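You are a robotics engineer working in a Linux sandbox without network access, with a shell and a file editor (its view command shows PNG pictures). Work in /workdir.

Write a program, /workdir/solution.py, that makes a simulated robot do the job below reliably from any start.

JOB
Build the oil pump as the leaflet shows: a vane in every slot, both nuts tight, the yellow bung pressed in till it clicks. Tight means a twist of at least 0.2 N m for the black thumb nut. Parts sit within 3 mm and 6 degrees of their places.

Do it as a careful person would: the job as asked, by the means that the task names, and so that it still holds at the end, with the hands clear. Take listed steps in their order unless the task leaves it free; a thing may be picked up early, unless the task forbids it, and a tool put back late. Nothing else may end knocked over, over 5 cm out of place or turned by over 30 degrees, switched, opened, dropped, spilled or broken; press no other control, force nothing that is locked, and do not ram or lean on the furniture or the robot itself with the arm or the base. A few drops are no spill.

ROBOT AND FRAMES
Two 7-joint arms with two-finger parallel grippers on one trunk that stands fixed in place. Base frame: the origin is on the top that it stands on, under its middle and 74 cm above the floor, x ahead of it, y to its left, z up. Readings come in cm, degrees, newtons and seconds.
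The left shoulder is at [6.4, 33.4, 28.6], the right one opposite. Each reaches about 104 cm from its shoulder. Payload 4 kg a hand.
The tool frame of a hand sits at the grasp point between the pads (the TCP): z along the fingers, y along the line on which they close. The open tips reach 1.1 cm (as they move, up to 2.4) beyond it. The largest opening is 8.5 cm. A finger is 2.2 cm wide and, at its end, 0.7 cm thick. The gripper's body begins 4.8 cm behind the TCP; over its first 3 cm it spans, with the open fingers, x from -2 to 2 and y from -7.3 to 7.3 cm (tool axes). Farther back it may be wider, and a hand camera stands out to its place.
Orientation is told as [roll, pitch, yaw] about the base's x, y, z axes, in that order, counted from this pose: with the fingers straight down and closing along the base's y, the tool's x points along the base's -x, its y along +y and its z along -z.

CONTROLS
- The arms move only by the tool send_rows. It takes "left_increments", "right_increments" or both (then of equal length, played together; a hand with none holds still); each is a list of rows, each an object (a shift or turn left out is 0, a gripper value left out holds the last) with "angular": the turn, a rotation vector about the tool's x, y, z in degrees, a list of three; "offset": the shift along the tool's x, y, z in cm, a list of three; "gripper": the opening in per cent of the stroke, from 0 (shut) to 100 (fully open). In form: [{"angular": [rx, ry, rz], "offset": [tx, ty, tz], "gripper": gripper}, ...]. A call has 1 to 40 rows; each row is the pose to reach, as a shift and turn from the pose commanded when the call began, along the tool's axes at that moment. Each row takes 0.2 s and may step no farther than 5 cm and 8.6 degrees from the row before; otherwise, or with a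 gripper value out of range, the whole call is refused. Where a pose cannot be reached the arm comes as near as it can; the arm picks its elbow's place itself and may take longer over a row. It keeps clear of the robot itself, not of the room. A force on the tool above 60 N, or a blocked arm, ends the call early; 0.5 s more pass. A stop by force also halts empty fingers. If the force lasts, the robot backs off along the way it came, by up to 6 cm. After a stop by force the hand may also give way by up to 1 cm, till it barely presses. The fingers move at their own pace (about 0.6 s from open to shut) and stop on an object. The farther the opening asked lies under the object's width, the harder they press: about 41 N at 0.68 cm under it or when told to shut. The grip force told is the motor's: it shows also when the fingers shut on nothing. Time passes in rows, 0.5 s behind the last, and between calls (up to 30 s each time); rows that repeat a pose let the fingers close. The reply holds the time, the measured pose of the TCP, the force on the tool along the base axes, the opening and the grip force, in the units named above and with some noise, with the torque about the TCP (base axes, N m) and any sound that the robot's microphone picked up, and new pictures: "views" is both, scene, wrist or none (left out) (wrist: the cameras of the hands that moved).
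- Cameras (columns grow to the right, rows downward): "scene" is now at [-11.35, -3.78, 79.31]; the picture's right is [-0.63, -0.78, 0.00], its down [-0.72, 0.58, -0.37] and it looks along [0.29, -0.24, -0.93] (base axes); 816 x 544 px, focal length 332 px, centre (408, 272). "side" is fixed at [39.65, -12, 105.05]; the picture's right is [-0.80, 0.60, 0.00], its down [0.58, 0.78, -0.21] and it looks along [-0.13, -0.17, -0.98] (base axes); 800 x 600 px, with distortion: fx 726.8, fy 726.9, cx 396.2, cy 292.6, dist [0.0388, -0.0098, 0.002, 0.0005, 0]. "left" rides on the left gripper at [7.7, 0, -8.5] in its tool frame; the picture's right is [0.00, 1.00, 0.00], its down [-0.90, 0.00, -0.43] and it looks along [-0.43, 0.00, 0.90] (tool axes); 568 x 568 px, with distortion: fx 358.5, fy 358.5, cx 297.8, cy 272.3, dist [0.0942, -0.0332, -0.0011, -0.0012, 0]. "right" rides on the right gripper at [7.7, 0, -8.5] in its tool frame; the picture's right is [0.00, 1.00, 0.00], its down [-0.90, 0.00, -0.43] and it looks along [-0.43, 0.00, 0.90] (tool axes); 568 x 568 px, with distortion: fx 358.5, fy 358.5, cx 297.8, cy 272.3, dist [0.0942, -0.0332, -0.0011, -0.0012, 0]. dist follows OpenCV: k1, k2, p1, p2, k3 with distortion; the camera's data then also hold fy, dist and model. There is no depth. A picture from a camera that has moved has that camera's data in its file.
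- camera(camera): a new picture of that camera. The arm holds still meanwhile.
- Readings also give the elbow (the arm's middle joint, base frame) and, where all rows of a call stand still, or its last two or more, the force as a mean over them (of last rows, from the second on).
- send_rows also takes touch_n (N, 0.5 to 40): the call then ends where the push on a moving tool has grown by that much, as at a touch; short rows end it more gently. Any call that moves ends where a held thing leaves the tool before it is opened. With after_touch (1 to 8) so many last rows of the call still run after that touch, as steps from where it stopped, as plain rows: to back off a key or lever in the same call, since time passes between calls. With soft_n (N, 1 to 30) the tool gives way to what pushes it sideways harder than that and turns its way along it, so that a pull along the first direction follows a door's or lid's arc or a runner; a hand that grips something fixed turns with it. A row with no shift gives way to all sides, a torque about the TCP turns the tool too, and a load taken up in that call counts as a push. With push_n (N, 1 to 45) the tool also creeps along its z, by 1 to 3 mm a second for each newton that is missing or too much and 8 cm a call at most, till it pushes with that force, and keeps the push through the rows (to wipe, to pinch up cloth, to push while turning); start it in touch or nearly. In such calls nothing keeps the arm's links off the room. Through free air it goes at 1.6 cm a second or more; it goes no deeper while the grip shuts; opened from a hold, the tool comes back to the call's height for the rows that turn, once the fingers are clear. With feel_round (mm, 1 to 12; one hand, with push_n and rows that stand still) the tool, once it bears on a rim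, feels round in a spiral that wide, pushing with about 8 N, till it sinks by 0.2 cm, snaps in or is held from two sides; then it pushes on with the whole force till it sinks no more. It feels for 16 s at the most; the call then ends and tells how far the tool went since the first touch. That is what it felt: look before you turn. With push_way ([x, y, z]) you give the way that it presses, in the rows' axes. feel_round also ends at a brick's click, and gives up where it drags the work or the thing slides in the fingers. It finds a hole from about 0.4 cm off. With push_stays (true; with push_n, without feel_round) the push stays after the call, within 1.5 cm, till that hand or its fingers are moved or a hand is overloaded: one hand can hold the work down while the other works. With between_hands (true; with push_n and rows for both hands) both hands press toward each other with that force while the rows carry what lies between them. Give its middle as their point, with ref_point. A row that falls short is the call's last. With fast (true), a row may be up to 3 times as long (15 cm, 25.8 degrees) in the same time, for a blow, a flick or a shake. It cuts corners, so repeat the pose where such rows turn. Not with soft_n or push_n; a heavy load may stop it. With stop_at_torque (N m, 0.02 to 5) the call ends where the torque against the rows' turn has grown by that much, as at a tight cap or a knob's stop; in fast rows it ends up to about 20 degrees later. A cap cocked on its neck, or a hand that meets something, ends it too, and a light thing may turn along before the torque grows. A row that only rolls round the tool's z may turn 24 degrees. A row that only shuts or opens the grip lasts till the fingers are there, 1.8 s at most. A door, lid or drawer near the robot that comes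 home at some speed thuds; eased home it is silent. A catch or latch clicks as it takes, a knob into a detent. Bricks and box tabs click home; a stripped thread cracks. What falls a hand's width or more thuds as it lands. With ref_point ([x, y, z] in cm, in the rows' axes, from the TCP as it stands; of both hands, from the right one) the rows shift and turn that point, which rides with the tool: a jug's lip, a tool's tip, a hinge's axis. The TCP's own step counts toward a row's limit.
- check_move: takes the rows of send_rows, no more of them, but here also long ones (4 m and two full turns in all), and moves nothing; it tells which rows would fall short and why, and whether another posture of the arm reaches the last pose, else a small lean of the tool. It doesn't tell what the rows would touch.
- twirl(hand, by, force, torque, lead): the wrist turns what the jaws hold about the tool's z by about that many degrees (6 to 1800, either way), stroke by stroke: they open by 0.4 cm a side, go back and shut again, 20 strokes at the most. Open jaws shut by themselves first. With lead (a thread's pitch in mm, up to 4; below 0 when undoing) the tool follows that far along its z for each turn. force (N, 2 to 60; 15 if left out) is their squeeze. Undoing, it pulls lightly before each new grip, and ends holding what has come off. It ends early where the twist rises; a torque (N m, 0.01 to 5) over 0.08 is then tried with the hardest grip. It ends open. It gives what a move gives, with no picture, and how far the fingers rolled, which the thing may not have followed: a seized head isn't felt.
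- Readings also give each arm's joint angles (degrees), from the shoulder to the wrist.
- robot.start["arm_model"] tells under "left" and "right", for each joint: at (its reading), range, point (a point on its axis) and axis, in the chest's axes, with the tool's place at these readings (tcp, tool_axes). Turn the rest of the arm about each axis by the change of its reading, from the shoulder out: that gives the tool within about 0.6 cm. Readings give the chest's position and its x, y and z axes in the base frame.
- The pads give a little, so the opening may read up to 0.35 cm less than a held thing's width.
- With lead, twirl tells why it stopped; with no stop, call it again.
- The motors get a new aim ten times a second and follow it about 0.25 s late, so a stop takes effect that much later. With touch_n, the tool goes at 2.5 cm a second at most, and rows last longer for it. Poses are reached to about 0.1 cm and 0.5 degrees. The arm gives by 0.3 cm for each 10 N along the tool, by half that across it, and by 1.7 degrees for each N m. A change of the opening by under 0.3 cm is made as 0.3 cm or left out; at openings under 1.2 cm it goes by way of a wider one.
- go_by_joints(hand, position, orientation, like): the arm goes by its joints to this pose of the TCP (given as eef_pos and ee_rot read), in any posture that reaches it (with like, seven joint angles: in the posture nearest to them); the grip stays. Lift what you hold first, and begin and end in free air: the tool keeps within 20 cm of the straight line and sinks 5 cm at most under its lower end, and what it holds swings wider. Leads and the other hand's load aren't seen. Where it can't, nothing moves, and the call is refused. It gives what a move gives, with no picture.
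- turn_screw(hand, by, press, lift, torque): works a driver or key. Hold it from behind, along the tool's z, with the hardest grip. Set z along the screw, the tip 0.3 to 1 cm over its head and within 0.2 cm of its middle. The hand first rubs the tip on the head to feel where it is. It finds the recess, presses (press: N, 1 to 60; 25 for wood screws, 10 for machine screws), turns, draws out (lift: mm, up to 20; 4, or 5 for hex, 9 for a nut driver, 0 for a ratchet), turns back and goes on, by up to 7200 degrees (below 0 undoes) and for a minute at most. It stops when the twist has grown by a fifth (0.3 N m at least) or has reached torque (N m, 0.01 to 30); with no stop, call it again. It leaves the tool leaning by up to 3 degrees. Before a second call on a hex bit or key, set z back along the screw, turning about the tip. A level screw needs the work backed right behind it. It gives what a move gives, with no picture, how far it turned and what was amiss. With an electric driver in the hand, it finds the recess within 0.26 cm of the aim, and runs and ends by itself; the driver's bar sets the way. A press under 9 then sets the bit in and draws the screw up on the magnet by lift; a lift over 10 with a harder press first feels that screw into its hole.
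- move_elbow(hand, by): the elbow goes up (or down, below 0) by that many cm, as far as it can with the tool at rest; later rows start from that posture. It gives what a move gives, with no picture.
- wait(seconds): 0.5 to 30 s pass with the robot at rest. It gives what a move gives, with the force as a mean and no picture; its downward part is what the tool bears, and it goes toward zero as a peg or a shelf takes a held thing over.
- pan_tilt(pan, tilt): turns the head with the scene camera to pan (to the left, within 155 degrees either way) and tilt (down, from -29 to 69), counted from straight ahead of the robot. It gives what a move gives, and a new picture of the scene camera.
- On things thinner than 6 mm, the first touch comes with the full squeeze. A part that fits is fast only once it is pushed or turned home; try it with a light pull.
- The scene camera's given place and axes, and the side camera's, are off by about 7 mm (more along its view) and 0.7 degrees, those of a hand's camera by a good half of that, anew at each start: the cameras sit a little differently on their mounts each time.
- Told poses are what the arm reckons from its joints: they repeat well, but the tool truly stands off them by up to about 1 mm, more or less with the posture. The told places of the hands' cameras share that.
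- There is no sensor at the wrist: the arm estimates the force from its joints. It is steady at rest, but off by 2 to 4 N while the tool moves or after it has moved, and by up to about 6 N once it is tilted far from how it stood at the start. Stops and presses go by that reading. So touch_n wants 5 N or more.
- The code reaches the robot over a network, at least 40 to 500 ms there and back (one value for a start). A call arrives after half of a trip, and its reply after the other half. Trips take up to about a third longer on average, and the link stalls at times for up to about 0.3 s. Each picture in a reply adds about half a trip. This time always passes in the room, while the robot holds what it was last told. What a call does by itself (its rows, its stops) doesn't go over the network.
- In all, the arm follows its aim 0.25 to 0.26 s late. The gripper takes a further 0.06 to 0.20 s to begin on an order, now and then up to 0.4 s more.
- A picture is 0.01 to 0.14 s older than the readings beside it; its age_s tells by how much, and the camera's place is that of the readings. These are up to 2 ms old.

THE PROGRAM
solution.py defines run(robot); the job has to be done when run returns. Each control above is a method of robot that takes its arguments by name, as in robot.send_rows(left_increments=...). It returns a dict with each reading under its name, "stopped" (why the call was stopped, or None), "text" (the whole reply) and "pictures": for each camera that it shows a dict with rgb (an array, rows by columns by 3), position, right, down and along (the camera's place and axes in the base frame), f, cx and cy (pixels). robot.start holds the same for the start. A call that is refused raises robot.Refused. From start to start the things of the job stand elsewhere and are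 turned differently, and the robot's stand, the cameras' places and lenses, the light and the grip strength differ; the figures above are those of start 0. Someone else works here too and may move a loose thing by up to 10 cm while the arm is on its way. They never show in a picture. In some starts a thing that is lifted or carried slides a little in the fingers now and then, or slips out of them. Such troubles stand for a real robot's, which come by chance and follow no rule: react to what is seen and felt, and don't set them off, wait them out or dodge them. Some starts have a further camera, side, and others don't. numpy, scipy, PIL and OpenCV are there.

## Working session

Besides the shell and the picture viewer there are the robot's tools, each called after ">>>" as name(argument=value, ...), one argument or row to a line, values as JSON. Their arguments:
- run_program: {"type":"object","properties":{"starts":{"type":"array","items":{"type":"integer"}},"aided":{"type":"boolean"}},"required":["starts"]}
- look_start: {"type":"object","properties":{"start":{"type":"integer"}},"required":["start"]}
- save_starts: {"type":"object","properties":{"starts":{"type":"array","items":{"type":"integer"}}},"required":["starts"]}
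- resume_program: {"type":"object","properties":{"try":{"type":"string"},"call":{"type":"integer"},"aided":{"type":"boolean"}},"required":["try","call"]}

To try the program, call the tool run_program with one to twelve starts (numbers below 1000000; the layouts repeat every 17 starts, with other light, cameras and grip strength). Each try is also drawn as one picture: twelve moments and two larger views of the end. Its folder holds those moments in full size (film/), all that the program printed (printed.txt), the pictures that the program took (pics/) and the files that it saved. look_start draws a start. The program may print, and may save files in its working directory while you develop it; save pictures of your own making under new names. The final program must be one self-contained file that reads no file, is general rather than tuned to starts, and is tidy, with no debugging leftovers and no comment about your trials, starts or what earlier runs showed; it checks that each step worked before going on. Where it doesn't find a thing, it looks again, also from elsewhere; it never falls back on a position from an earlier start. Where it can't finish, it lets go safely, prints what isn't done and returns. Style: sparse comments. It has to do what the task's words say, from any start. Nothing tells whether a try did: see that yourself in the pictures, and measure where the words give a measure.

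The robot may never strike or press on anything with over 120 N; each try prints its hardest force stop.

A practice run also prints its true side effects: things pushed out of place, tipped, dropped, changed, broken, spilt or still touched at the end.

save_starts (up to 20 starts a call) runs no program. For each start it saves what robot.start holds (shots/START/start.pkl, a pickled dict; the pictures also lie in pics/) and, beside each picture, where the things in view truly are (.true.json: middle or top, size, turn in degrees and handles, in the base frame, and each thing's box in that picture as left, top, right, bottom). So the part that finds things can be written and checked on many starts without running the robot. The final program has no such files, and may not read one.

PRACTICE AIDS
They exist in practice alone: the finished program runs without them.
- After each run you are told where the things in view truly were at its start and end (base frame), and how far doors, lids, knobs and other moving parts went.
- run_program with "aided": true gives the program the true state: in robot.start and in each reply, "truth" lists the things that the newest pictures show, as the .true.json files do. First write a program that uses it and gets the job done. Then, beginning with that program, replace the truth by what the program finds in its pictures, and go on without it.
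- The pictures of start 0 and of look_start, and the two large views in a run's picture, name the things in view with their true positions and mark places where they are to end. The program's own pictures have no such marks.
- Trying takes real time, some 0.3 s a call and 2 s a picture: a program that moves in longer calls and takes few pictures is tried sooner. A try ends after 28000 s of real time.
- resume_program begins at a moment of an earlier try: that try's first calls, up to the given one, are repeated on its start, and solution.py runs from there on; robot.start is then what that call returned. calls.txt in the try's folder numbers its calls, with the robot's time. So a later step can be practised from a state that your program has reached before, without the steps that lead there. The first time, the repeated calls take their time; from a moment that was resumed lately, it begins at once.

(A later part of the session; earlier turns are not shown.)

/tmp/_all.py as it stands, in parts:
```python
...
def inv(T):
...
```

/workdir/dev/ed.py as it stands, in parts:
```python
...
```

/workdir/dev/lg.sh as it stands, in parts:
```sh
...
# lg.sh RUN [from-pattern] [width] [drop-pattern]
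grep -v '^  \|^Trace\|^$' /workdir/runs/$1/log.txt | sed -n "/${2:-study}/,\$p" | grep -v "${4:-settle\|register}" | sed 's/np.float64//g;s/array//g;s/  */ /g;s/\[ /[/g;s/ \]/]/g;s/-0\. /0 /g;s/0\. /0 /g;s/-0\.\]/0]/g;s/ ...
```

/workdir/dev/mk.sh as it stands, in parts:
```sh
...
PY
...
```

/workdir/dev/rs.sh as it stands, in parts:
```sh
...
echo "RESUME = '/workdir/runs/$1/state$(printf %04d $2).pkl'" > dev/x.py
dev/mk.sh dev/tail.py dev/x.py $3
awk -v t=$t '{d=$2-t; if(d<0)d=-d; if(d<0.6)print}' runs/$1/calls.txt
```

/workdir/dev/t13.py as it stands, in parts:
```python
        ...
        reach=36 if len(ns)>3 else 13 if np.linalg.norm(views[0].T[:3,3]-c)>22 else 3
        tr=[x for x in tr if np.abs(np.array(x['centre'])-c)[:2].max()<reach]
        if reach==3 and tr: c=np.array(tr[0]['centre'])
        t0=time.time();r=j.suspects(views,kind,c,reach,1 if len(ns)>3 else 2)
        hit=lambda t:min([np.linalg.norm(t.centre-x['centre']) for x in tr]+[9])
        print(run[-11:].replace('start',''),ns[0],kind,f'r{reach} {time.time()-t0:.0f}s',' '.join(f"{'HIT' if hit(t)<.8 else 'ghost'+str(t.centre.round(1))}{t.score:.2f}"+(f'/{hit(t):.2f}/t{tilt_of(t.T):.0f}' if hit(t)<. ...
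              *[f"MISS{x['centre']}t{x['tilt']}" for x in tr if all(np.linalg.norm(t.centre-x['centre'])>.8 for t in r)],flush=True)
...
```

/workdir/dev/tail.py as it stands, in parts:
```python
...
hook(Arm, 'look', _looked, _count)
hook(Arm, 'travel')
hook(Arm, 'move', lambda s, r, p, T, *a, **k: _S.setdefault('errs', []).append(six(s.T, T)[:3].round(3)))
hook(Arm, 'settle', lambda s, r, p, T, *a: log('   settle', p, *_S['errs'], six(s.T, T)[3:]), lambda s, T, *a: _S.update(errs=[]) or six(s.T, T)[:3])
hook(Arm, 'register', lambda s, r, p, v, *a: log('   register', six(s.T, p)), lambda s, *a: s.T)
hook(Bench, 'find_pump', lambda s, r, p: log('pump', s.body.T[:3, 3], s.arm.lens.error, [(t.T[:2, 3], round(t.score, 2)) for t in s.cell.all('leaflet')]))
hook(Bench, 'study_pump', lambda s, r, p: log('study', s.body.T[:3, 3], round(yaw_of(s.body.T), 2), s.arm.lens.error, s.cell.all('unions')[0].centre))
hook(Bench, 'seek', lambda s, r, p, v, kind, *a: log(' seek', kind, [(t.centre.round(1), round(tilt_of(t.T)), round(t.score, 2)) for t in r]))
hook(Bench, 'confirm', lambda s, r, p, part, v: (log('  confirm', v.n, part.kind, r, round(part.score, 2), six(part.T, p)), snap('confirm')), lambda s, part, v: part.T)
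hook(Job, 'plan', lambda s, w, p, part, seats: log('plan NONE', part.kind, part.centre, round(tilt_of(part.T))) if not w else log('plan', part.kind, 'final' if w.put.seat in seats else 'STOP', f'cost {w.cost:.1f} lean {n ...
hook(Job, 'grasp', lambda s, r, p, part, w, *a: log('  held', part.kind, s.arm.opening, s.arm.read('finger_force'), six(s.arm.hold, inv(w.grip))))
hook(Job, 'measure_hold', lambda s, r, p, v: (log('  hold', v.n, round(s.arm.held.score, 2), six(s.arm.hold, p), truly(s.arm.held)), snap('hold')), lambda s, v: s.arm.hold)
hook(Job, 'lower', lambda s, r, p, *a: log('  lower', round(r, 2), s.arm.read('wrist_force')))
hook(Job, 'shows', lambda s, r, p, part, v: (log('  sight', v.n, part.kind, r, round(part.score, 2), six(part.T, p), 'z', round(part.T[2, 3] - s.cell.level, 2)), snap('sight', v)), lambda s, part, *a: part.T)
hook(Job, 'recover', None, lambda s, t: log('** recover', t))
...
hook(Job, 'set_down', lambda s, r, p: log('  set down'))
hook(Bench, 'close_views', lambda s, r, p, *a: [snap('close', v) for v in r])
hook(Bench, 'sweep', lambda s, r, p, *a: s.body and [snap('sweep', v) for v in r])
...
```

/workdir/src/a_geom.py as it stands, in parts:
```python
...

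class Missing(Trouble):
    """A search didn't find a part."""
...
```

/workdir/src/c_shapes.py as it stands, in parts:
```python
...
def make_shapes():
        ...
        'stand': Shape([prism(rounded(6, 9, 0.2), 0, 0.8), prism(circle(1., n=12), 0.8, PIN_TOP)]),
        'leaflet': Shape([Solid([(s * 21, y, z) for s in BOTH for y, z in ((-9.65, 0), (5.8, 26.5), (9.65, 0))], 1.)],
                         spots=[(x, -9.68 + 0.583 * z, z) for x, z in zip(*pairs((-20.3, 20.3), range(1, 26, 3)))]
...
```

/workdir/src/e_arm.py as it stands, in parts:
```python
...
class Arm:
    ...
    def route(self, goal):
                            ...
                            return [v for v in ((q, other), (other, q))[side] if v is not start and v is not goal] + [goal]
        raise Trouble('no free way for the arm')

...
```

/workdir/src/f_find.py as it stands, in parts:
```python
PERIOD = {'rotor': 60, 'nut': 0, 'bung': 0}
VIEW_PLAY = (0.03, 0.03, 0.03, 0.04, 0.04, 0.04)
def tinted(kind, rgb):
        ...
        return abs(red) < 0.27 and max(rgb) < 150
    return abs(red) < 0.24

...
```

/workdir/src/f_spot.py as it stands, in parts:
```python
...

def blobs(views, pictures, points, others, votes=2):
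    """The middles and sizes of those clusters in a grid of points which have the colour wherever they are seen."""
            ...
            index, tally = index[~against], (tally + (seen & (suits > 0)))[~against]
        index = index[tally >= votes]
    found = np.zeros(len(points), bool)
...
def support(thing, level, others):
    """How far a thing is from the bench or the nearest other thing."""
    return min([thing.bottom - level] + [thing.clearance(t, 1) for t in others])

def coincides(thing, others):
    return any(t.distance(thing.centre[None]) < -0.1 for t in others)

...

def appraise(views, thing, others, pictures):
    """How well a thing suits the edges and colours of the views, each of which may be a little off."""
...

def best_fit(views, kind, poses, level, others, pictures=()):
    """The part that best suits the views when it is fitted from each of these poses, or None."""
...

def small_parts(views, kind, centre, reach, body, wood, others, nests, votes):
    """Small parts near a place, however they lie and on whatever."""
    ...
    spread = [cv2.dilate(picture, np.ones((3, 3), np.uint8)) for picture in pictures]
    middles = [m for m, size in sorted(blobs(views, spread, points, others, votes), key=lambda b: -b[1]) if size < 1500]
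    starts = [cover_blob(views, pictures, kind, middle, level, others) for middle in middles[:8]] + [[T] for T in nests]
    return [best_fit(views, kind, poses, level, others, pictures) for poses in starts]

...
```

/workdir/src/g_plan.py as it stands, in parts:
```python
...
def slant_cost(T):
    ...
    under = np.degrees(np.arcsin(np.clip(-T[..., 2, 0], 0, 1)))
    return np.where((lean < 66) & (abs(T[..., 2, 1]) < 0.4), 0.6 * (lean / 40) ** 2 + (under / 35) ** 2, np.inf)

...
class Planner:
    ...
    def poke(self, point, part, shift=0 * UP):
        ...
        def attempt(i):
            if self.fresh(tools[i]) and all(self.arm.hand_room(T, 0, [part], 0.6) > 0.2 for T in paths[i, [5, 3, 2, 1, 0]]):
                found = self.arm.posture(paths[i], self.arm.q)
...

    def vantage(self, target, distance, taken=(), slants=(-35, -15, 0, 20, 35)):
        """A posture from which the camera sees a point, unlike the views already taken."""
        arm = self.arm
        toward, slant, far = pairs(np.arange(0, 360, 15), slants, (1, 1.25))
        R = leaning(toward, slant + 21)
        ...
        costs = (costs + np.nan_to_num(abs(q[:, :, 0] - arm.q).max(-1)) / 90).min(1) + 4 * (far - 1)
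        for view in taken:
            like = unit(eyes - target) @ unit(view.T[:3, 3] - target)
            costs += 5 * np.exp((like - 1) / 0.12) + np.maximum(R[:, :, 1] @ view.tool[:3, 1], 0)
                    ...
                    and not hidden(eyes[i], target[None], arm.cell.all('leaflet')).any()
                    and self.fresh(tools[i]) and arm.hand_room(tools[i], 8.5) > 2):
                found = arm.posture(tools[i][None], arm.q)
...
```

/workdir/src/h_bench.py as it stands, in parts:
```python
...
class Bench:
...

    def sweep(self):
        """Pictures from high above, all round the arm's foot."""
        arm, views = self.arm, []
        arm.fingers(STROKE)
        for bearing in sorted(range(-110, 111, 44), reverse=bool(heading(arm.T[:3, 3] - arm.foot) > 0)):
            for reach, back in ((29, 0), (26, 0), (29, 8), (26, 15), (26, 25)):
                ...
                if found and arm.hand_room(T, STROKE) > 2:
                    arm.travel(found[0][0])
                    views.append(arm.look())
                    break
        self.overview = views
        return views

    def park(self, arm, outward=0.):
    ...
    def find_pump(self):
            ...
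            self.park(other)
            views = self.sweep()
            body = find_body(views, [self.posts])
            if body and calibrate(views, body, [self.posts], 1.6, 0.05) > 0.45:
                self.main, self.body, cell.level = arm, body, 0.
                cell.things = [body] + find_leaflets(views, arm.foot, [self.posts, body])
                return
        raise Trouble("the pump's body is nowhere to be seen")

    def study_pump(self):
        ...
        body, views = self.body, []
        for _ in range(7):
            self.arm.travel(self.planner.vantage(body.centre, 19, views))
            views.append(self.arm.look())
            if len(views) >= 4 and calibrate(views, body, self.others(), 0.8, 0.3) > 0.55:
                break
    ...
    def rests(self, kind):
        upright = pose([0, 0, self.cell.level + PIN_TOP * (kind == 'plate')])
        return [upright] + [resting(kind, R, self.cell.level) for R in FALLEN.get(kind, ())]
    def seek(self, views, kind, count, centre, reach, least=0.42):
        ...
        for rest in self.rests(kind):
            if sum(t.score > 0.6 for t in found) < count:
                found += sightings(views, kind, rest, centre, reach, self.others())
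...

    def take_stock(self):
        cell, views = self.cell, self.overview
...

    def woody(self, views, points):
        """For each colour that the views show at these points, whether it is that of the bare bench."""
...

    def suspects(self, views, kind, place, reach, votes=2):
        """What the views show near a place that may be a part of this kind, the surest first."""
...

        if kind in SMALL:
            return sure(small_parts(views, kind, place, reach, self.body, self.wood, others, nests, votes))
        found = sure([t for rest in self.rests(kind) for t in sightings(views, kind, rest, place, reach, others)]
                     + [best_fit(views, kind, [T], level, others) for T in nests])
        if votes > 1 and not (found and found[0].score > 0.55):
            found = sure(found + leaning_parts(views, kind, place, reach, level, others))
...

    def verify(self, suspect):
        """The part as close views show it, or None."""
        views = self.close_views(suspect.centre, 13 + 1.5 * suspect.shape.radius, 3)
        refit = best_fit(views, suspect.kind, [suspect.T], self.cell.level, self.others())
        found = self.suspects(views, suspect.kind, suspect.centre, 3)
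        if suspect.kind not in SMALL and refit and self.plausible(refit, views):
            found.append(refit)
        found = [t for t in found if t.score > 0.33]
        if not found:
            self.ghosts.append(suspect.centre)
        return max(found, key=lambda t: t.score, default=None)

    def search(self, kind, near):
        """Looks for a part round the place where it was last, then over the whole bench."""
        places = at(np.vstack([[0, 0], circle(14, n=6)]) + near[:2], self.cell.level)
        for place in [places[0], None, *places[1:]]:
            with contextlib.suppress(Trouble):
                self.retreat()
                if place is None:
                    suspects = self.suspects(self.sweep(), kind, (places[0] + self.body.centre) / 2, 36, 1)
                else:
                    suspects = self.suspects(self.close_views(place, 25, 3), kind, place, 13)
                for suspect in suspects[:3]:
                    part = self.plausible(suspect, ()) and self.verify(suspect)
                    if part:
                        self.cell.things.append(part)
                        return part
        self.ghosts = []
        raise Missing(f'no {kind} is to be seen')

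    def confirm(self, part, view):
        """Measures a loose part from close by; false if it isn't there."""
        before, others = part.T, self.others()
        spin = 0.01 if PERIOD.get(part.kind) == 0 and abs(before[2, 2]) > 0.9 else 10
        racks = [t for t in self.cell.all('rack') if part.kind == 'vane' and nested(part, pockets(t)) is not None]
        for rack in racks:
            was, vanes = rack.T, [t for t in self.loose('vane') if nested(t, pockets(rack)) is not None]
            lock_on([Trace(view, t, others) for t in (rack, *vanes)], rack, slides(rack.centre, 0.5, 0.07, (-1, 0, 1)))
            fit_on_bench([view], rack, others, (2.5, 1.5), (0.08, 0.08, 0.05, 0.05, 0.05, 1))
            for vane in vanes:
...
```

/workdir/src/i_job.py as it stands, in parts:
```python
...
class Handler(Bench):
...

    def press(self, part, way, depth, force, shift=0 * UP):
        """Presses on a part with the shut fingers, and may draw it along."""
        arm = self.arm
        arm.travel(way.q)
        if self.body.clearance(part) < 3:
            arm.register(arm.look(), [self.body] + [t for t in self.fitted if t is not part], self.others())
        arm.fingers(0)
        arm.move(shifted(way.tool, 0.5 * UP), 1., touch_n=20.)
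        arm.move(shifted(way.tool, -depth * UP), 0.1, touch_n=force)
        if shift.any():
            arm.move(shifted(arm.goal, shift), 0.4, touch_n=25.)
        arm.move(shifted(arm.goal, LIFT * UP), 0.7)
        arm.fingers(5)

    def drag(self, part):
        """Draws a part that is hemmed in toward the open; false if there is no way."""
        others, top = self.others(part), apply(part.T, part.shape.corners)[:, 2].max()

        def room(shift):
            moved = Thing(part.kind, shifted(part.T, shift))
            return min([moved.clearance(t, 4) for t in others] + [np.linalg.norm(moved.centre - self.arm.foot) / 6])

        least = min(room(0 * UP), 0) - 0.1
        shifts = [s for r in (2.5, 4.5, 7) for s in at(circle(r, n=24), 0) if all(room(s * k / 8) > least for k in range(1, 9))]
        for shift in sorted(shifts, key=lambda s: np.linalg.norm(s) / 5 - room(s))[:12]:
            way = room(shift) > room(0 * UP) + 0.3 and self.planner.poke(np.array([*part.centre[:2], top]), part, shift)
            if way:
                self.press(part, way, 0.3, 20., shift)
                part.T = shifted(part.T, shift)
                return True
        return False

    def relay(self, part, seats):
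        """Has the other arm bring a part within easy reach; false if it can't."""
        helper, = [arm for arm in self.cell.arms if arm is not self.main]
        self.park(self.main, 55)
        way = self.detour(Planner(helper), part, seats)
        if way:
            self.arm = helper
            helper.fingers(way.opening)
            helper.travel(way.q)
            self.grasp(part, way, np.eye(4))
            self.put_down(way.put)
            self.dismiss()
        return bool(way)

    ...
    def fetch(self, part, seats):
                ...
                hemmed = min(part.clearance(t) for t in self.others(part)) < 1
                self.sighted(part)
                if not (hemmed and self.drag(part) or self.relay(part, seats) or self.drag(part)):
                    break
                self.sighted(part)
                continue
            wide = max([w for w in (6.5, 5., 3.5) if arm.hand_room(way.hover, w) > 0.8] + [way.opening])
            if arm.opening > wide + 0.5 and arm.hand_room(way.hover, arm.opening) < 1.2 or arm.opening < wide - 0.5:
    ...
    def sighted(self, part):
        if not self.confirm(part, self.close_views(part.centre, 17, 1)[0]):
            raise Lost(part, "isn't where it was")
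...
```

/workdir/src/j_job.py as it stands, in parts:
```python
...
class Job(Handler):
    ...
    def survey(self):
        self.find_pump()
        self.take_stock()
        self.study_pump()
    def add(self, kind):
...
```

```bash
cd /workdir; python3 - <<'E'
exec(open('dev/ed.py').read())
p='src/f_spot.py'
cut(p,'def appraise(','def best_fit(','''def rimmed(trace, picture):
    """How much of a thing's outline has its colour inside and another outside, and how much of it is seen."""
    thing, view = trace.thing, trace.view
    trace.update()
    to_eye = apply(inv(thing.T), view.T[:3, 3]) - trace.edges[:, :3]
    rim = ((trace.edges[:, 6:9] * to_eye).sum(1) > 0) != ((trace.edges[:, 9:12] * to_eye).sum(1) > 0)
    uv, normal, share = trace.uv[rim], trace.normal[rim], trace.share[rim]
    scale = view.focal[0] / np.linalg.norm(thing.centre - view.T[:3, 3])
    out = normal * np.sign(((uv - view.project(thing.centre)) * normal).sum(1))[:, None] * scale
    found = [share @ ((lookup(picture, uv + shift - 0.15 * out) > 0) * (1 - lookup(picture, uv + shift + 0.22 * out)) / 2)
             for shift in np.column_stack(pairs(*[np.arange(-2, 3) * 0.05 * scale] * 2))]
    return max(found), share.sum()


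def appraise(views, thing, others, pictures):
    """How well a thing suits the edges and colours of the views, each of which may be a little off."""
    traces, rims = [], [(0, 4)]
    for view, picture in itertools.zip_longest(views, pictures):
        copy = Thing(thing.kind, thing.T)
        refine(traces_of([view], copy, others), {copy: (0.08, 0.08, 0.08, 0.3, 0.3, 0.3)}, (3, 1.5))
        for trace in traces_of([view], copy, others):
            traces.append(trace)
            rims += [rimmed(trace, picture)] if pictures else []
    found, seen = np.sum(rims, axis=0)
    if pictures:
        thing.dbg = (agreement(traces), found / seen)
        return np.sqrt(agreement(traces)) * found / seen
    return agreement(traces) * tinted(thing.kind, colour(views, thing, others))


''')
sub(p,("""    return min([thing.bottom - level] + [thing.clearance(t, 1) for t in others])""","""    return min([thing.bottom - level] + [thing.clearance(t, 1) for t in others if t.kind not in ('leaflet', 'posts')])"""),
("""    middles = [m for m, size in sorted(blobs(views, spread, points, others, votes), key=lambda b: -b[1]) if size < 1500]
    starts = [cover_blob(views, pictures, kind, middle, level, others) for middle in middles[:8]] + [[T] for T in nests]
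""","""    usual = 1.5 * np.prod(SHAPES[kind].high - SHAPES[kind].low) / 0.3 ** 3
    middles = [m for m, size in sorted(blobs(views, spread, points, others), key=lambda b: abs(np.log(b[1] / usual)))
               if all(t.distance(m[None]) > 0.4 for t in others if t.kind == 'leaflet')]
    starts = [cover_blob(views, pictures, kind, middle, level, others) for middle in middles[:8]] + [[T] for T in nests]
"""),("others, nests, votes):","others, nests):"),("def blobs(views, pictures, points, others, votes=2):","def blobs(views, pictures, points, others):"),("index[tally >= votes]","index[tally >= 2]"),
("return any(t.distance(thing.centre[None]) < -0.1 for t in others)","return any(t.distance(thing.centre[None]) < -0.1 or t.kind == thing.kind and gap(t.T, thing.T)[0] < 0.7 for t in others)"))
sub('src/h_bench.py',("reach, votes=2):","reach, wide=False):"),("""        if kind in SMALL:
            return sure(small_parts(views, kind, place, reach, self.body, self.wood, others, nests, votes))
""","""        if kind in SMALL and not wide:
            return sure(small_parts(views, kind, place, reach, self.body, self.wood, others, nests))
"""),("if votes > 1 and not (found","if not wide and not (found"),("""        for place in [places[0], None, *places[1:]]:""","""        for place in [*places, None] if kind == 'vane' else [places[0], None, *places[1:]]:"""),
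("(places[0] + self.body.centre) / 2, 36, 1)","self.body.centre, 50, True)"))
sub('dev/t13.py',("1 if len(ns)>3 else 2)","len(ns)>3)"),("hit=lambda t:min([np.linalg.norm(t.centre-x['centre']) for x in tr]+[9])","hit=lambda t:min([np.linalg.norm(t.centre-x['centre']) for x in alltr]+[9])"),("        tr=[x for x in tr if np.abs(","        alltr=tr;tr=[x for x in tr if np.abs("),
("""{t.score:.2f}"+""","""{t.score:.2f}"+(str(np.round(t.dbg,2)) if hasattr(t,'dbg') else '')+"""))
E
dev/mk.sh; cat > dev/t13.sh <<'E'
#!/bin/bash
cd /workdir; (python3 dev/t13.py "$@" 0/2 > /tmp/l1.txt 2>&1 &  python3 dev/t13.py "$@" 1/2 > /tmp/l2.txt 2>&1; wait); cat /tmp/l1.txt /tmp/l2.txt | sort -k1,1 -k2n | grep "HIT\|MISS\|ghost\|Error\|line" | cut -c2-170 | sed 's/0\././g;s/  */ /g'
E
chmod +x dev/t13.sh; dev/t13.sh 022_3 vane
```

```text
2392 solution.py
022_3 37 vane r36 3s ghost[54. 6.2 .4].47 ghost[5. 9.8 1. ].42 MISS[16.4, 22.9, 2.6]t0
022_3 46 vane r13 8s HIT.55[.65 .68]/.31/t0 ghost[15.3 45.7 1.1].36[.35 .6 ] ghost[18.9 47.6 7.1].31[.31 .56] ghost[18.8 49.4 6.2].31[.36 .51]
022_3 52 vane r13 8s MISS[16.4, 22.9, 2.6]t0
022_3 56 vane r13 7s HIT.37[.39 .59]/.17/t0
022_3 59 vane r3 1s HIT.67[.7 .8]/.14/t0
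022_3 69 vane r13 8s HIT.54[.77 .61]/.19/t0
022_3 72 vane r36 3s ghost[57.8 15.4 .4].49 ghost[5. 9.7 1. ].40 MISS[23.3, 23.9, 2.6]t0
022_3 78 vane r13 4s HIT.62[.57 .83]/.34/t2
022_3 81 vane r3 3s HIT.57[.49 .81]/.18/t0
022_3 84 vane r13 7s HIT.46[.67 .56]/.16/t0
022_3 87 vane r13 9s HIT.50[.6 .64]/.33/t19 ghost[21.8 45. .7].31[.27 .59]
022_3 93 vane r13 8s MISS[23.3, 23.9, 2.6]t0
022_3 96 vane r3 3s ghost[23.8 19.5 .4].39[.25 .78]
022_3 99 vane r13 4s HIT.28[.42 .43]/.20/t0
022_3 106 vane r13 8s HIT.68[.68 .83]/.19/t90 HIT.50[.68 .61]/.15/t90 ghost[22.2 45.3 .7].33[.26 .64]
022_3 109 vane r3 2s HIT.70[.59 .9 ]/.18/t90
022_3 116 vane r13 8s HIT.69[.67 .84]/.22/t90 HIT.51[.67 .62]/.17/t90 ghost[22.2 45.3 .7].32[.28 .61]
022_3 119 vane r3 1s HIT.72[.62 .92]/.22/t90
022_3 127 vane r13 8s MISS[23.2, 22.7, 1.7]t90
022_3 133 vane r36 3s ghost[56.4 15.7 .4].41 ghost[5. 9.8 1. ].37 MISS[23.2, 22.7, 1.7]t90
022_3 142 vane r13 4s ghost[25.4 3.5 -. ].42[.29 .77] ghost[26.7 23.8 1.3].26[.27 .51] MISS[23.2, 22.7, 1.7]t90
022_3 145 vane r13 9s ghost[15.5 45.1 1.5].29[.32 .51]
022_3 148 vane r13 9s ghost[22.5 45.2 1.9].26[.31 .47] ghost[2.2 55.4 2.9].25[.22 .53]
022_3 152 vane r13 5s HIT.50[.76 .57]/.15/t90
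022_3 155 vane r13 6s HIT.44[.66 .54]/.16/t90
022_3 158 vane r3 3s HIT.70[.64 .88]/.15/t90
022_3 164 vane r13 3s HIT.55[.55 .74]/.25/t90
022_3 167 vane r36 3s ghost[54.1 6.2 .4].48 HIT.45/.21/t90 ghost[57.4 15.6 .4].44 ghost[5. 9.8 1. ].39
022_3 176 vane r13 1s HIT.40[.68 .49]/.28/t90
022_3 179 vane r3 1s HIT.53[.43 .8 ]/.12/t89
022_3 182 vane r13 8s HIT.47[.66 .57]/.31/t90
022_3 185 vane r13 7s HIT.47[.47 .68]/.19/t90
022_3 188 vane r13 8s HIT.52[.58 .68]/.27/t90
022_3 191 vane r13 2s HIT.55[.6 .71]/.26/t90
022_3 194 vane r13 3s HIT.58[.66 .71]/.23/t89
022_3 197 vane r36 3s ghost[53.9 6.3 .4].47 HIT.47/.21/t90 ghost[5. 9.7 1. ].39
022_3 212 vane r13 3s HIT.49[.64 .62]/.26/t90
022_3 218 vane r3 1s HIT.76[.65 .94]/.23/t90
022_3 221 vane r13 9s ghost[15.6 47.3 1.9].47[.64 .59] ghost[15.4 44.7 1. ].33[.29 .61]
022_3 224 vane r13 7s HIT.71[.73 .83]/.19/t90 ghost[ 5.1 26.2 .8].27[.27 .51]
022_3 227 vane r13 7s HIT.62[.65 .77]/.18/t90 ghost[19.5 17.4 .4].45[.67 .55]
022_3 230 vane r13 4s HIT.65[.76 .75]/.26/t90
```

```bash
cd /workdir; for r in runs/020_* runs/022_*; do echo $r $(stat -c %y $(ls -tr $r/*.pkl | head -1) | cut -c12-19) $(stat -c %y $r/log.txt | cut -c12-19) $(tail -1 $r/log.txt); done; cat > /tmp/a.py <<'E'
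exec(open('/workdir/dev/t13.py').read().split("\nif __name__")[0])
SHAPES['pot']=Shape([prism(circle(4.,n=32),0,9.8,step=.5)],[mark(circle(3.7,n=32),9.8)],at(circle(2,n=8),9.8))
ims=[]
for run in ['022_start3','022_start0','021_start21','021_start19','020_start25']:
    class U(pickle.Unpickler):
        def persistent_load(s,p): return globals().get(p[1]) if p[0]=='class' else SHAPES.get(p[1]) if p[0]=='shape' else None
    j=U(open(sorted(glob.glob(f'runs/{run}/state*.pkl'))[0],'rb')).load()[0]
    c={'3':(52,13),'0':(-17,2),'21':(-17,-8),'19':(52,13),'25':(-17,2)}[run.split('start')[1]];c=np.array([*c,9.8])
    v=min(j.overview,key=lambda v:np.linalg.norm(v.project(c)-v.middle));uv=v.project(c)
    ims.append(cv2.resize(cv2.circle(v.rgb[...,::-1].copy(),tuple(uv.astype(int)),8,(0,0,255),2),(300,300),interpolation=cv2.INTER_AREA))
    r=sightings(j.overview,'pot',np.eye(4),j.body.centre,62,j.others())
    print(run,uv,[(t.centre.round(1),round(t.score,2)) for t in r])
sheet(ims,5,'t.png')
E
python3 /tmp/a.py
```

```text
runs/020_start19 13:55:02 14:12:17 [257 490] end cpu 599 fitted 7
runs/020_start21 13:54:47 14:14:15 [543 1134] end cpu 51 fitted 9
runs/020_start25 13:55:02 13:59:55 [193 325] end cpu 28 fitted 3
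runs/020_start26 13:54:56 14:15:36 [451 1163] end cpu 47 fitted 14
runs/020_start29 13:54:54 14:05:01 [272 578] end cpu 37 fitted 7
runs/020_start31 13:54:55 14:04:36 [281 562] end cpu 73 fitted 3
runs/022_start0 15:31:30 15:37:11 [101 344] end cpu 152 fitted 0
runs/022_start3 15:31:31 16:07:24 [813 1987] end cpu 275 fitted 8
022_start3 [317.22   9.19] []
022_start0 [ 63.73 148.11] []
021_start21 [ 67.98 261.87] []
021_start19 [319.94   3.8 ] []
020_start25 [ 52.83 147.63] []
```

View /workdir/t.png

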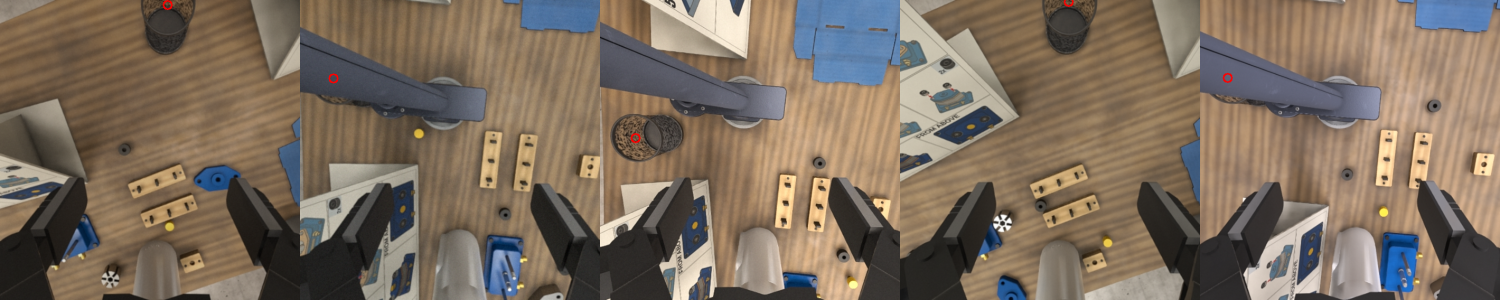

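```bash
cd /workdir; python3 - <<'E'
s=open('/tmp/a.py').read()
s=s.replace("SHAPES['pot']=Shape([prism(circle(4.,n=32),0,9.8,step=.5)],[mark(circle(3.7,n=32),9.8)],at(circle(2,n=8),9.8))",
"SHAPES['pot']=Shape([Solid(np.vstack([at(circle(3.3,n=32),0),at(circle(4.,n=32),9.8)]),.5)]);tinted=lambda *a:True;PERIOD['pot']=0")
s=s.replace("62,j.others())","62,j.others(),25)").replace("for t in r])","for t in r[:4]], [ (lambda t:(round(fit_on_bench(j.overview,t,j.others()),2),t.centre.round(1)))(Thing('pot',flat(*c[:2])))])")
open('/tmp/a.py','w').write(s)
E
python3 /tmp/a.py | sed 's/np.float64//g;s/array//g'
```

```text
022_start3 [317.22   9.19] [] [((0.43), ([52. , 13. ,  4.9]))]
022_start0 [ 63.73 148.11] [] [((0.0), ([-17. ,   2. ,   4.9]))]
021_start21 [ 67.98 261.87] [(([-16.8,  -8. ,   4.9]), (0.58))] [((0.55), ([-16.9,  -8. ,   4.9]))]
021_start19 [319.94   3.8 ] [] [((0.38), ([51.9, 13.1,  4.9]))]
020_start25 [ 52.83 147.63] [] [((0.0), ([-17. ,   2. ,   4.9]))]
```

```bash
cd /workdir; python3 - <<'E'
exec(open('dev/ed.py').read())
sub('src/c_shapes.py',("""        'leaflet': Shape(""","""        'pot': Shape([Solid(np.vstack([at(circle(3.3, n=32), 0), at(circle(4., n=32), 9.8)]), 0.5)],
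                     spots=at(circle(4.05, n=16), 9.7)),
        'leaflet': Shape("""))
sub('src/f_find.py',("PERIOD = {'rotor': 60, 'nut': 0, 'bung': 0}","PERIOD = {'rotor': 60, 'nut': 0, 'bung': 0, 'pot': 0}"),("    return abs(red) < 0.24","    return kind == 'pot' or abs(red) < 0.24"))
sub('src/f_spot.py',("        thing.dbg = (agreement(traces), found / seen)\n",""),("not in ('leaflet', 'posts')","not in ('leaflet', 'pot', 'posts')"))
p='src/h_bench.py'
sub(p,("""    def sweep(self):
        \"\"\"Pictures from high above, all round the arm's foot.\"\"\"
        arm, views = self.arm, []
        arm.fingers(STROKE)
""","""    def sweep(self, arm):
        \"\"\"Pictures from high above, all round an arm's foot.\"\"\"
        views = []
        arm.fingers(STROKE)
"""),("""                    arm.travel(found[0][0])
                    views.append(arm.look())
                    break
        self.overview = views
        return views
""","""                    with contextlib.suppress(Blocked):
                        arm.travel(found[0][0])
                        views.append(arm.look())
                        break
        return views

    def note_obstacles(self, views, centre):
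        for leaflet in find_leaflets(views, centre, self.others()):
            if all(np.linalg.norm(leaflet.centre - t.centre) > 20 for t in self.cell.all('leaflet')):
                self.cell.things.append(leaflet)
        self.seek(views, 'pot', 1, centre, 55, 0.48)
"""),("""            views = self.sweep()
            body = find_body""","""            self.overview = views = self.sweep(arm)
            body = find_body"""),("""                cell.things = [body] + find_leaflets(views, arm.foot, [self.posts, body])
""","""                cell.things = [body]
                self.note_obstacles(views, arm.foot)
"""),("""        for _ in range(7):
            self.arm.travel(self.planner.vantage(body.centre, 19, views))
            views.append(self.arm.look())
""","""        for _ in range(7):
            views.append(self.close_view(body.centre, 19, views))
"""))
cut(p,'    def take_stock(','    def woody(','''    def take_stock(self, views):
        """Finds the parts, and the racks and stands that hold them."""
        cell = self.cell
        for kind, count in STOCK.items():
            for thing in self.seek(views, kind, count - len(cell.all(kind)), self.body.centre, 46):
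                if kind == 'rack':
                    cell.things += [Thing('vane', T) for T in pockets(thing)]
                elif kind == 'plate' and thing.T[2, 3] > cell.level + 1:
                    cell.things.append(Thing('stand', shifted(thing.T, -PIN_TOP * UP)))
        self.seek(views, 'block', 1 - len(cell.all('block')), self.body.centre, 46, 0.6)

    def close_view(self, target, distance, taken=()):
        refused = []
        for _ in range(6):
            q = self.planner.vantage(target, distance, taken, refused, self.body.centre)
            try:
                self.arm.travel(q)
                return self.arm.look()
            except Blocked:
                refused.append(self.arm.chain.tool(q))
        raise Trouble('no way to a place to look from')

    def close_views(self, target, distance, count):
        views = []
        self.arm.fingers(STROKE if self.arm.hand_room(self.arm.T, STROKE) > 1 else self.arm.opening)
        for _ in range(count):
            views.append(self.close_view(target, distance, views))
        return views

''')
cut(p,'    def verify(','    def confirm(','''    def verify(self, suspect):
        """The part as close views show it, or None."""
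        views = self.close_views(suspect.centre, 13 + 1.5 * suspect.shape.radius, 3)
        found = self.suspects(views, suspect.kind, suspect.centre, 3)
        if suspect.kind not in SMALL:
            refit = best_fit(views, suspect.kind, [suspect.T], self.cell.level, self.others())
            found += [refit] * self.plausible(refit, views)
        return max(found, key=lambda t: t.score, default=None)

    def search(self, kind, near):
        """Looks for a part round the place where it was last, then over the whole bench."""
        places, seen = list(at(np.vstack([[0, 0], circle(13, n=6)]) + near[:2], self.cell.level)), []
        if kind != 'vane':
            places.insert(1, None)
        for place in places:
            with contextlib.suppress(Trouble):
                self.retreat()
                if place is None:
                    suspects = self.suspects(self.sweep(self.arm), kind, self.body.centre, 50, True)
                else:
                    suspects = self.suspects(self.close_views(place, 25, 3), kind, place, 13)
                tried = [t.centre for t in seen if t.score < 0.33]
                for suspect in suspects[:3]:
                    if all(np.linalg.norm(suspect.centre - other) > 1 for other in tried):
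                        tried.append(suspect.centre)
                        suspect.score = 0.
                        seen.append(self.verify(suspect) or suspect)
                        if seen[-1].score > 0.47:
                            break
            if seen and seen[-1].score > 0.47:
                break
        part = max(seen, key=lambda t: t.score, default=None)
        if not part or part.score < 0.33:
            self.ghosts = []
            raise Missing(f'no {kind} is to be seen')
        self.cell.things.append(part)
        return part

''')
sub(p,("            if sum(t.score > 0.6 for t in found) < count:","            if sum(t.score > 0.6 for t in found) < count:"),("""        upright = pose([0, 0, self.cell.level + PIN_TOP * (kind == 'plate')])""","""        upright = pose([0, 0, self.cell.level + PIN_TOP * (kind == 'plate')])"""))
sub('src/a_geom.py',('class Missing(Trouble):','''class Blocked(Trouble):
    """No way through free air was found."""


class Missing(Trouble):'''))
sub('src/e_arm.py',("raise Trouble('no free way for the arm')","raise Blocked('no free way for the arm')"))
p='src/g_plan.py'
sub(p,("""    def vantage(self, target, distance, taken=(), slants=(-35, -15, 0, 20, 35)):
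        \"\"\"A posture from which the camera sees a point, unlike the views already taken.\"\"\"
        arm = self.arm
        toward, slant, far = pairs(np.arange(0, 360, 15), slants, (1, 1.25))""","""    def vantage(self, target, distance, taken, refused, home):
        \"\"\"A posture from which the camera sees a point, unlike the views taken; far from home the hand stays high.\"\"\"
        arm = self.arm
        toward, slant, far = pairs(np.arange(0, 360, 15), (-35, -15, 0, 20, 35), (1, 1.25, 1.6))"""),
("""        for view in taken:
            like""","""        costs[(np.linalg.norm((tools[:, :3, 3] - home)[:, :2], axis=1) > 33) & (tools[:, 2, 3] < 14)] = np.inf
        for T in refused:
            costs[np.linalg.norm(tools[:, :3, :3] - T[:3, :3], axis=(1, 2)) < 0.9] += 6
        for view in taken:
            like"""),("and self.fresh(tools[i]) and arm.hand_room(tools[i], 8.5) > 2):","and arm.hand_room(tools[i], STROKE) > 2.5):"),
("(abs(T[..., 2, 1]) < 0.4)","(abs(T[..., 2, 1]) < 0.5)"),
("""            if self.fresh(tools[i]) and all(self.arm.hand_room(T, 0, [part], 0.6) > 0.2 for T in paths[i, [5, 3, 2, 1, 0]]):""",
"""            if (self.fresh(tools[i]) and all(self.arm.hand_room(T, 0, [part], 0.6) > 0.2 for T in paths[i, [5, 3, 2, 1, 0]])
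                    and self.arm.hand_room(shifted(tools[i], 0.6 * UP), 0, (), 0.6) > 0.05):"""))
p='src/i_job.py'
cut(p,'    def press(','    def relay(','''    def press(self, part, way, depth, force, shift=0 * UP):
        """Presses on a part with the shut fingers, and may draw it along."""
        arm = self.arm
        arm.travel(way.q)
        if self.body.clearance(part) < 1:
            arm.register(arm.look(), [self.body] + [t for t in self.fitted if t is not part], self.others())
        arm.fingers(0)
        arm.move(shifted(way.tool, 0.5 * UP), 1., touch_n=20.)
        arm.move(shifted(way.tool, -depth * UP), 0.1, touch_n=force)
        if shift.any():
            arm.play([arm.goal] * 4 + list(arm.line(shifted(arm.goal, shift), 0.25)),
                     push_n=force, push_way=(-arm.goal[2, :3]).tolist())
        arm.move(shifted(arm.goal, LIFT * UP), 0.7)
        arm.fingers(5)

    def drag(self, part):
        """Draws a part that is hemmed in toward the open; false if there is no way."""
        others = self.others(part)
        line = part.centre + np.outer(np.arange(0, 6, 0.05), UP)
        top = line[np.argmax([part.distance(p[None]) > 0 for p in line] * (line[:, 2] > part.centre[2] + 0.2))]

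        def room(shift):
            moved = Thing(part.kind, shifted(part.T, shift))
            return min([moved.clearance(t, 4) for t in others] + [np.linalg.norm(moved.centre - self.arm.foot) / 6])

        least = min(room(0 * UP), 0) - 0.1
        shifts = [s for r in (2.5, 4.5, 7) for s in at(circle(r, n=24), 0) if all(room(s * k / 8) > least for k in range(1, 9))]
        for shift in sorted(shifts, key=lambda s: np.linalg.norm(s) / 5 - room(s))[:12]:
            way = room(shift) > room(0 * UP) + 0.3 and self.planner.poke(top, part, shift)
            if way:
                self.press(part, way, 0.15, 9., shift)
                part.T = shifted(part.T, shift)
                return True
        return False

''')
sub(p,("""        self.park(self.main, 55)
        way = self.detour(Planner(helper), part, seats)
        if way:
            self.arm = helper
""","""        self.park(self.main, 55)
        self.arm = helper
        if len(self.overview) < 7:
            self.overview += self.sweep(helper)
            self.note_obstacles(self.overview, helper.foot)
            self.park(helper)
        way = self.detour(Planner(helper), part, seats)
        if way:
"""),("""            self.put_down(way.put)
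            self.dismiss()
""","""            self.put_down(way.put)
        self.dismiss()
"""),("""                self.sighted(part)
                if not (hemmed and self.drag(part) or self.relay(part, seats) or self.drag(part)):
                    break
                self.sighted(part)
                continue
""","""                self.sighted(part)
                if not (hemmed and self.drag(part) or self.relay(part, seats) or self.drag(part)):
                    break
                raise Lost(part, 'has been moved into the open')
"""),("self.confirm(part, self.close_views(part.centre, 17, 1)[0])","self.confirm(part, self.close_view(part.centre, 17))"))
sub('src/j_job.py',("self.take_stock()","self.take_stock(self.overview)"),("""        loose = sorted(self.loose(kind), key""","""        if not self.loose(kind) and kind not in self.last_seen:
            self.take_stock(self.sweep(self.arm))
        loose = sorted(self.loose(kind), key"""))
sub('dev/tail.py',("hook(Arm, 'travel')","hook(Arm, 'travel')\n_route = Arm.route\n\n\ndef _routed(self, goal):\n    try:\n        return _route(self, goal)\n    except Blocked:\n        pickle.dump((self.side, self.q, goal, self.opening, [a.q for a in self.cell.arms], [(t.kind, t.T) for t in self.cell.things], self.held and self.hold), open(f'route{_S[\"calls\"]}.pkl', 'wb'))\n        raise\n\n\nArm.route = _routed"),
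("hook(Bench, 'close_views', lambda s, r, p, *a: [snap('close', v) for v in r])","hook(Bench, 'close_view', lambda s, r, p, *a: snap('close', r))"))
E
dev/mk.sh; cat dev/fake.py; cat > /tmp/a.py <<'E'
exec(open("/workdir/dev/t11.py").read().split("\nif __name__")[0])
j=setup(0);j.cell.things.append(Thing('pot',flat(-17,2)));advance(j,13);part=j.loose('bung')[0];seats=j.seats('bung')
print(chain(j,part,seats)[1])
w=j.detour(Planner(j.cell.arms[0]),part,seats);print(w.tool.round(2),w.put.part[:3,3],w.cost)
j.cell.things.remove(j.cell.all('pot')[0]);w=j.detour(Planner(j.cell.arms[0]),part,seats);print(w.tool.round(2),w.put.part[:3,3],w.cost)
j=setup(0);p=j.loose('plate')[1];print(p.T[:3,3]);p.T=pose([7.7,-61,1.3],about(1,-22)@about(2,83))@pose([0,0,-.3]);print(p.bottom,[round(p.clearance(t),2) for t in j.cell.all('stand')],chain(j,p,j.seats('plate'))[1])
j.press=lambda part,way,d,f,s:print('press',way.tool.round(2),s);print(j.drag(p))
E
python3 /tmp/a.py
```

```text
2434 solution.py
# kinematic stand-in for the robot, for dry runs of the planner
class Fake:
    class Refused(Exception): pass
    def __init__(s,k):
        s.start=pickle.load(open(f'/workdir/shots/{k}/start.pkl','rb'));s.now=dict(s.start);s.calls=0
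        s.c={h:Chain(s.start['arm_model'][h],s.start['chest position']) for h in('left','right')}
    def set(s,h,q,dt):
        T=s.c[h].tool(q);s.now=dict(s.now);s.calls+=1
        s.now.update({h+'_joint angles':list(q),h+'_eef_pos':list(T[:3,3]),h+'_ee_rot':list(Rotation.from_matrix(T[:3,:3]@DOWN).as_euler('xyz',degrees=True)),'time':s.now['time']+dt,'stopped':None})
        return s.now
    def go_by_joints(s,hand,position,orientation,like): return s.set(hand,np.array(like),1.4+.048*abs(np.array(like)-s.now[hand+'_joint angles']).max())
    def send_rows(s,**kw):
        for h in s.c:
            rows=kw.get(h+'_increments')
            if rows:
                q=np.array(s.now[h+'_joint angles']);T=s.c[h].tool(q)
                p=s.c[h].follow(q,[T@pose(r['offset'],turn(r['angular'])) for r in rows])
                if s.c[h].slack(p).min()<0: print('LIMIT',p[s.c[h].slack(p).argmin()])
                s.set(h,p[-1],.5+.2*len(rows))
                if 'gripper' in rows[-1]: s.now[h+'_opening']=rows[-1]['gripper']*.0855
        return s.now
    def camera(s,camera): return {'pictures':{camera:s.start['pictures'][camera]}}
NONE 5s other: (np.float64(7.8), 2.0, array([17.1,  1.2]))
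[[ 0.  -1.  -0.  -4.9]
 [-1.  -0.   0.3 -7.6]
 [-0.3  0.  -1.   3.6]
 [ 0.   0.   0.   1. ]] [17.1  1.2  0. ] 7.808196889558969
[[ 0.  -1.  -0.  -4.9]
 [-1.  -0.   0.3 -7.6]
 [-0.3  0.  -1.   3.6]
 [ 0.   0.   0.   1. ]] [9.8 2.8 0. ] 7.996138219412472
[ 11.  -62.5   1.9]
-0.07512019756290256 [3.0, np.float64(-0.29)] w5.4c3+w5.4c2+w5.4c2+w5.4c2LOOP
False
```

```bash
cd /workdir && ls && wc -l src/*.py && cat dev/mk.sh && ls dev
```

```text
dev
pics
runs
shots
solution.py
src
start0
summ.py
t.png
t1.png
t2.png
t3.png
   133 src/a_geom.py
    70 src/b_kin.py
   274 src/c_shapes.py
   253 src/d_vision.py
   282 src/e_arm.py
   162 src/f_find.py
   186 src/f_spot.py
   299 src/g_plan.py
   288 src/h_bench.py
   211 src/i_job.py
   262 src/j_job.py
  2420 total
#!/bin/bash
# builds solution.py from src plus optional extra files
cd /workdir
python3 - "$@" <<'PY'
import sys,glob
parts=[open(f).read().strip('\n') for f in sorted(glob.glob('src/*.py'))+sys.argv[1:]]
open('solution.py','w').write('\n\n\n'.join(parts)+'\n')
PY
python3 -c "import ast;ast.parse(open('solution.py').read())" && wc -l solution.py
ba0.py
base0.py
chaos.py
draw.py
ed.py
fake.py
fit3.pkl
fit5.pkl
fit6.pkl
k0.py
lg.sh
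lib.py
mk.sh
mont.py
ortho0.py
rs.sh
show.py
show2.py
show3.py
survey0.py
t10.py
t11.py
t12.py
t13.py
t13.sh
t4.py
t5.py
t6.py
t7.py
t8.py
t9.py
tail.py
x.py
x1.py
x2.py
x3.py
x4.py
xb.py
```

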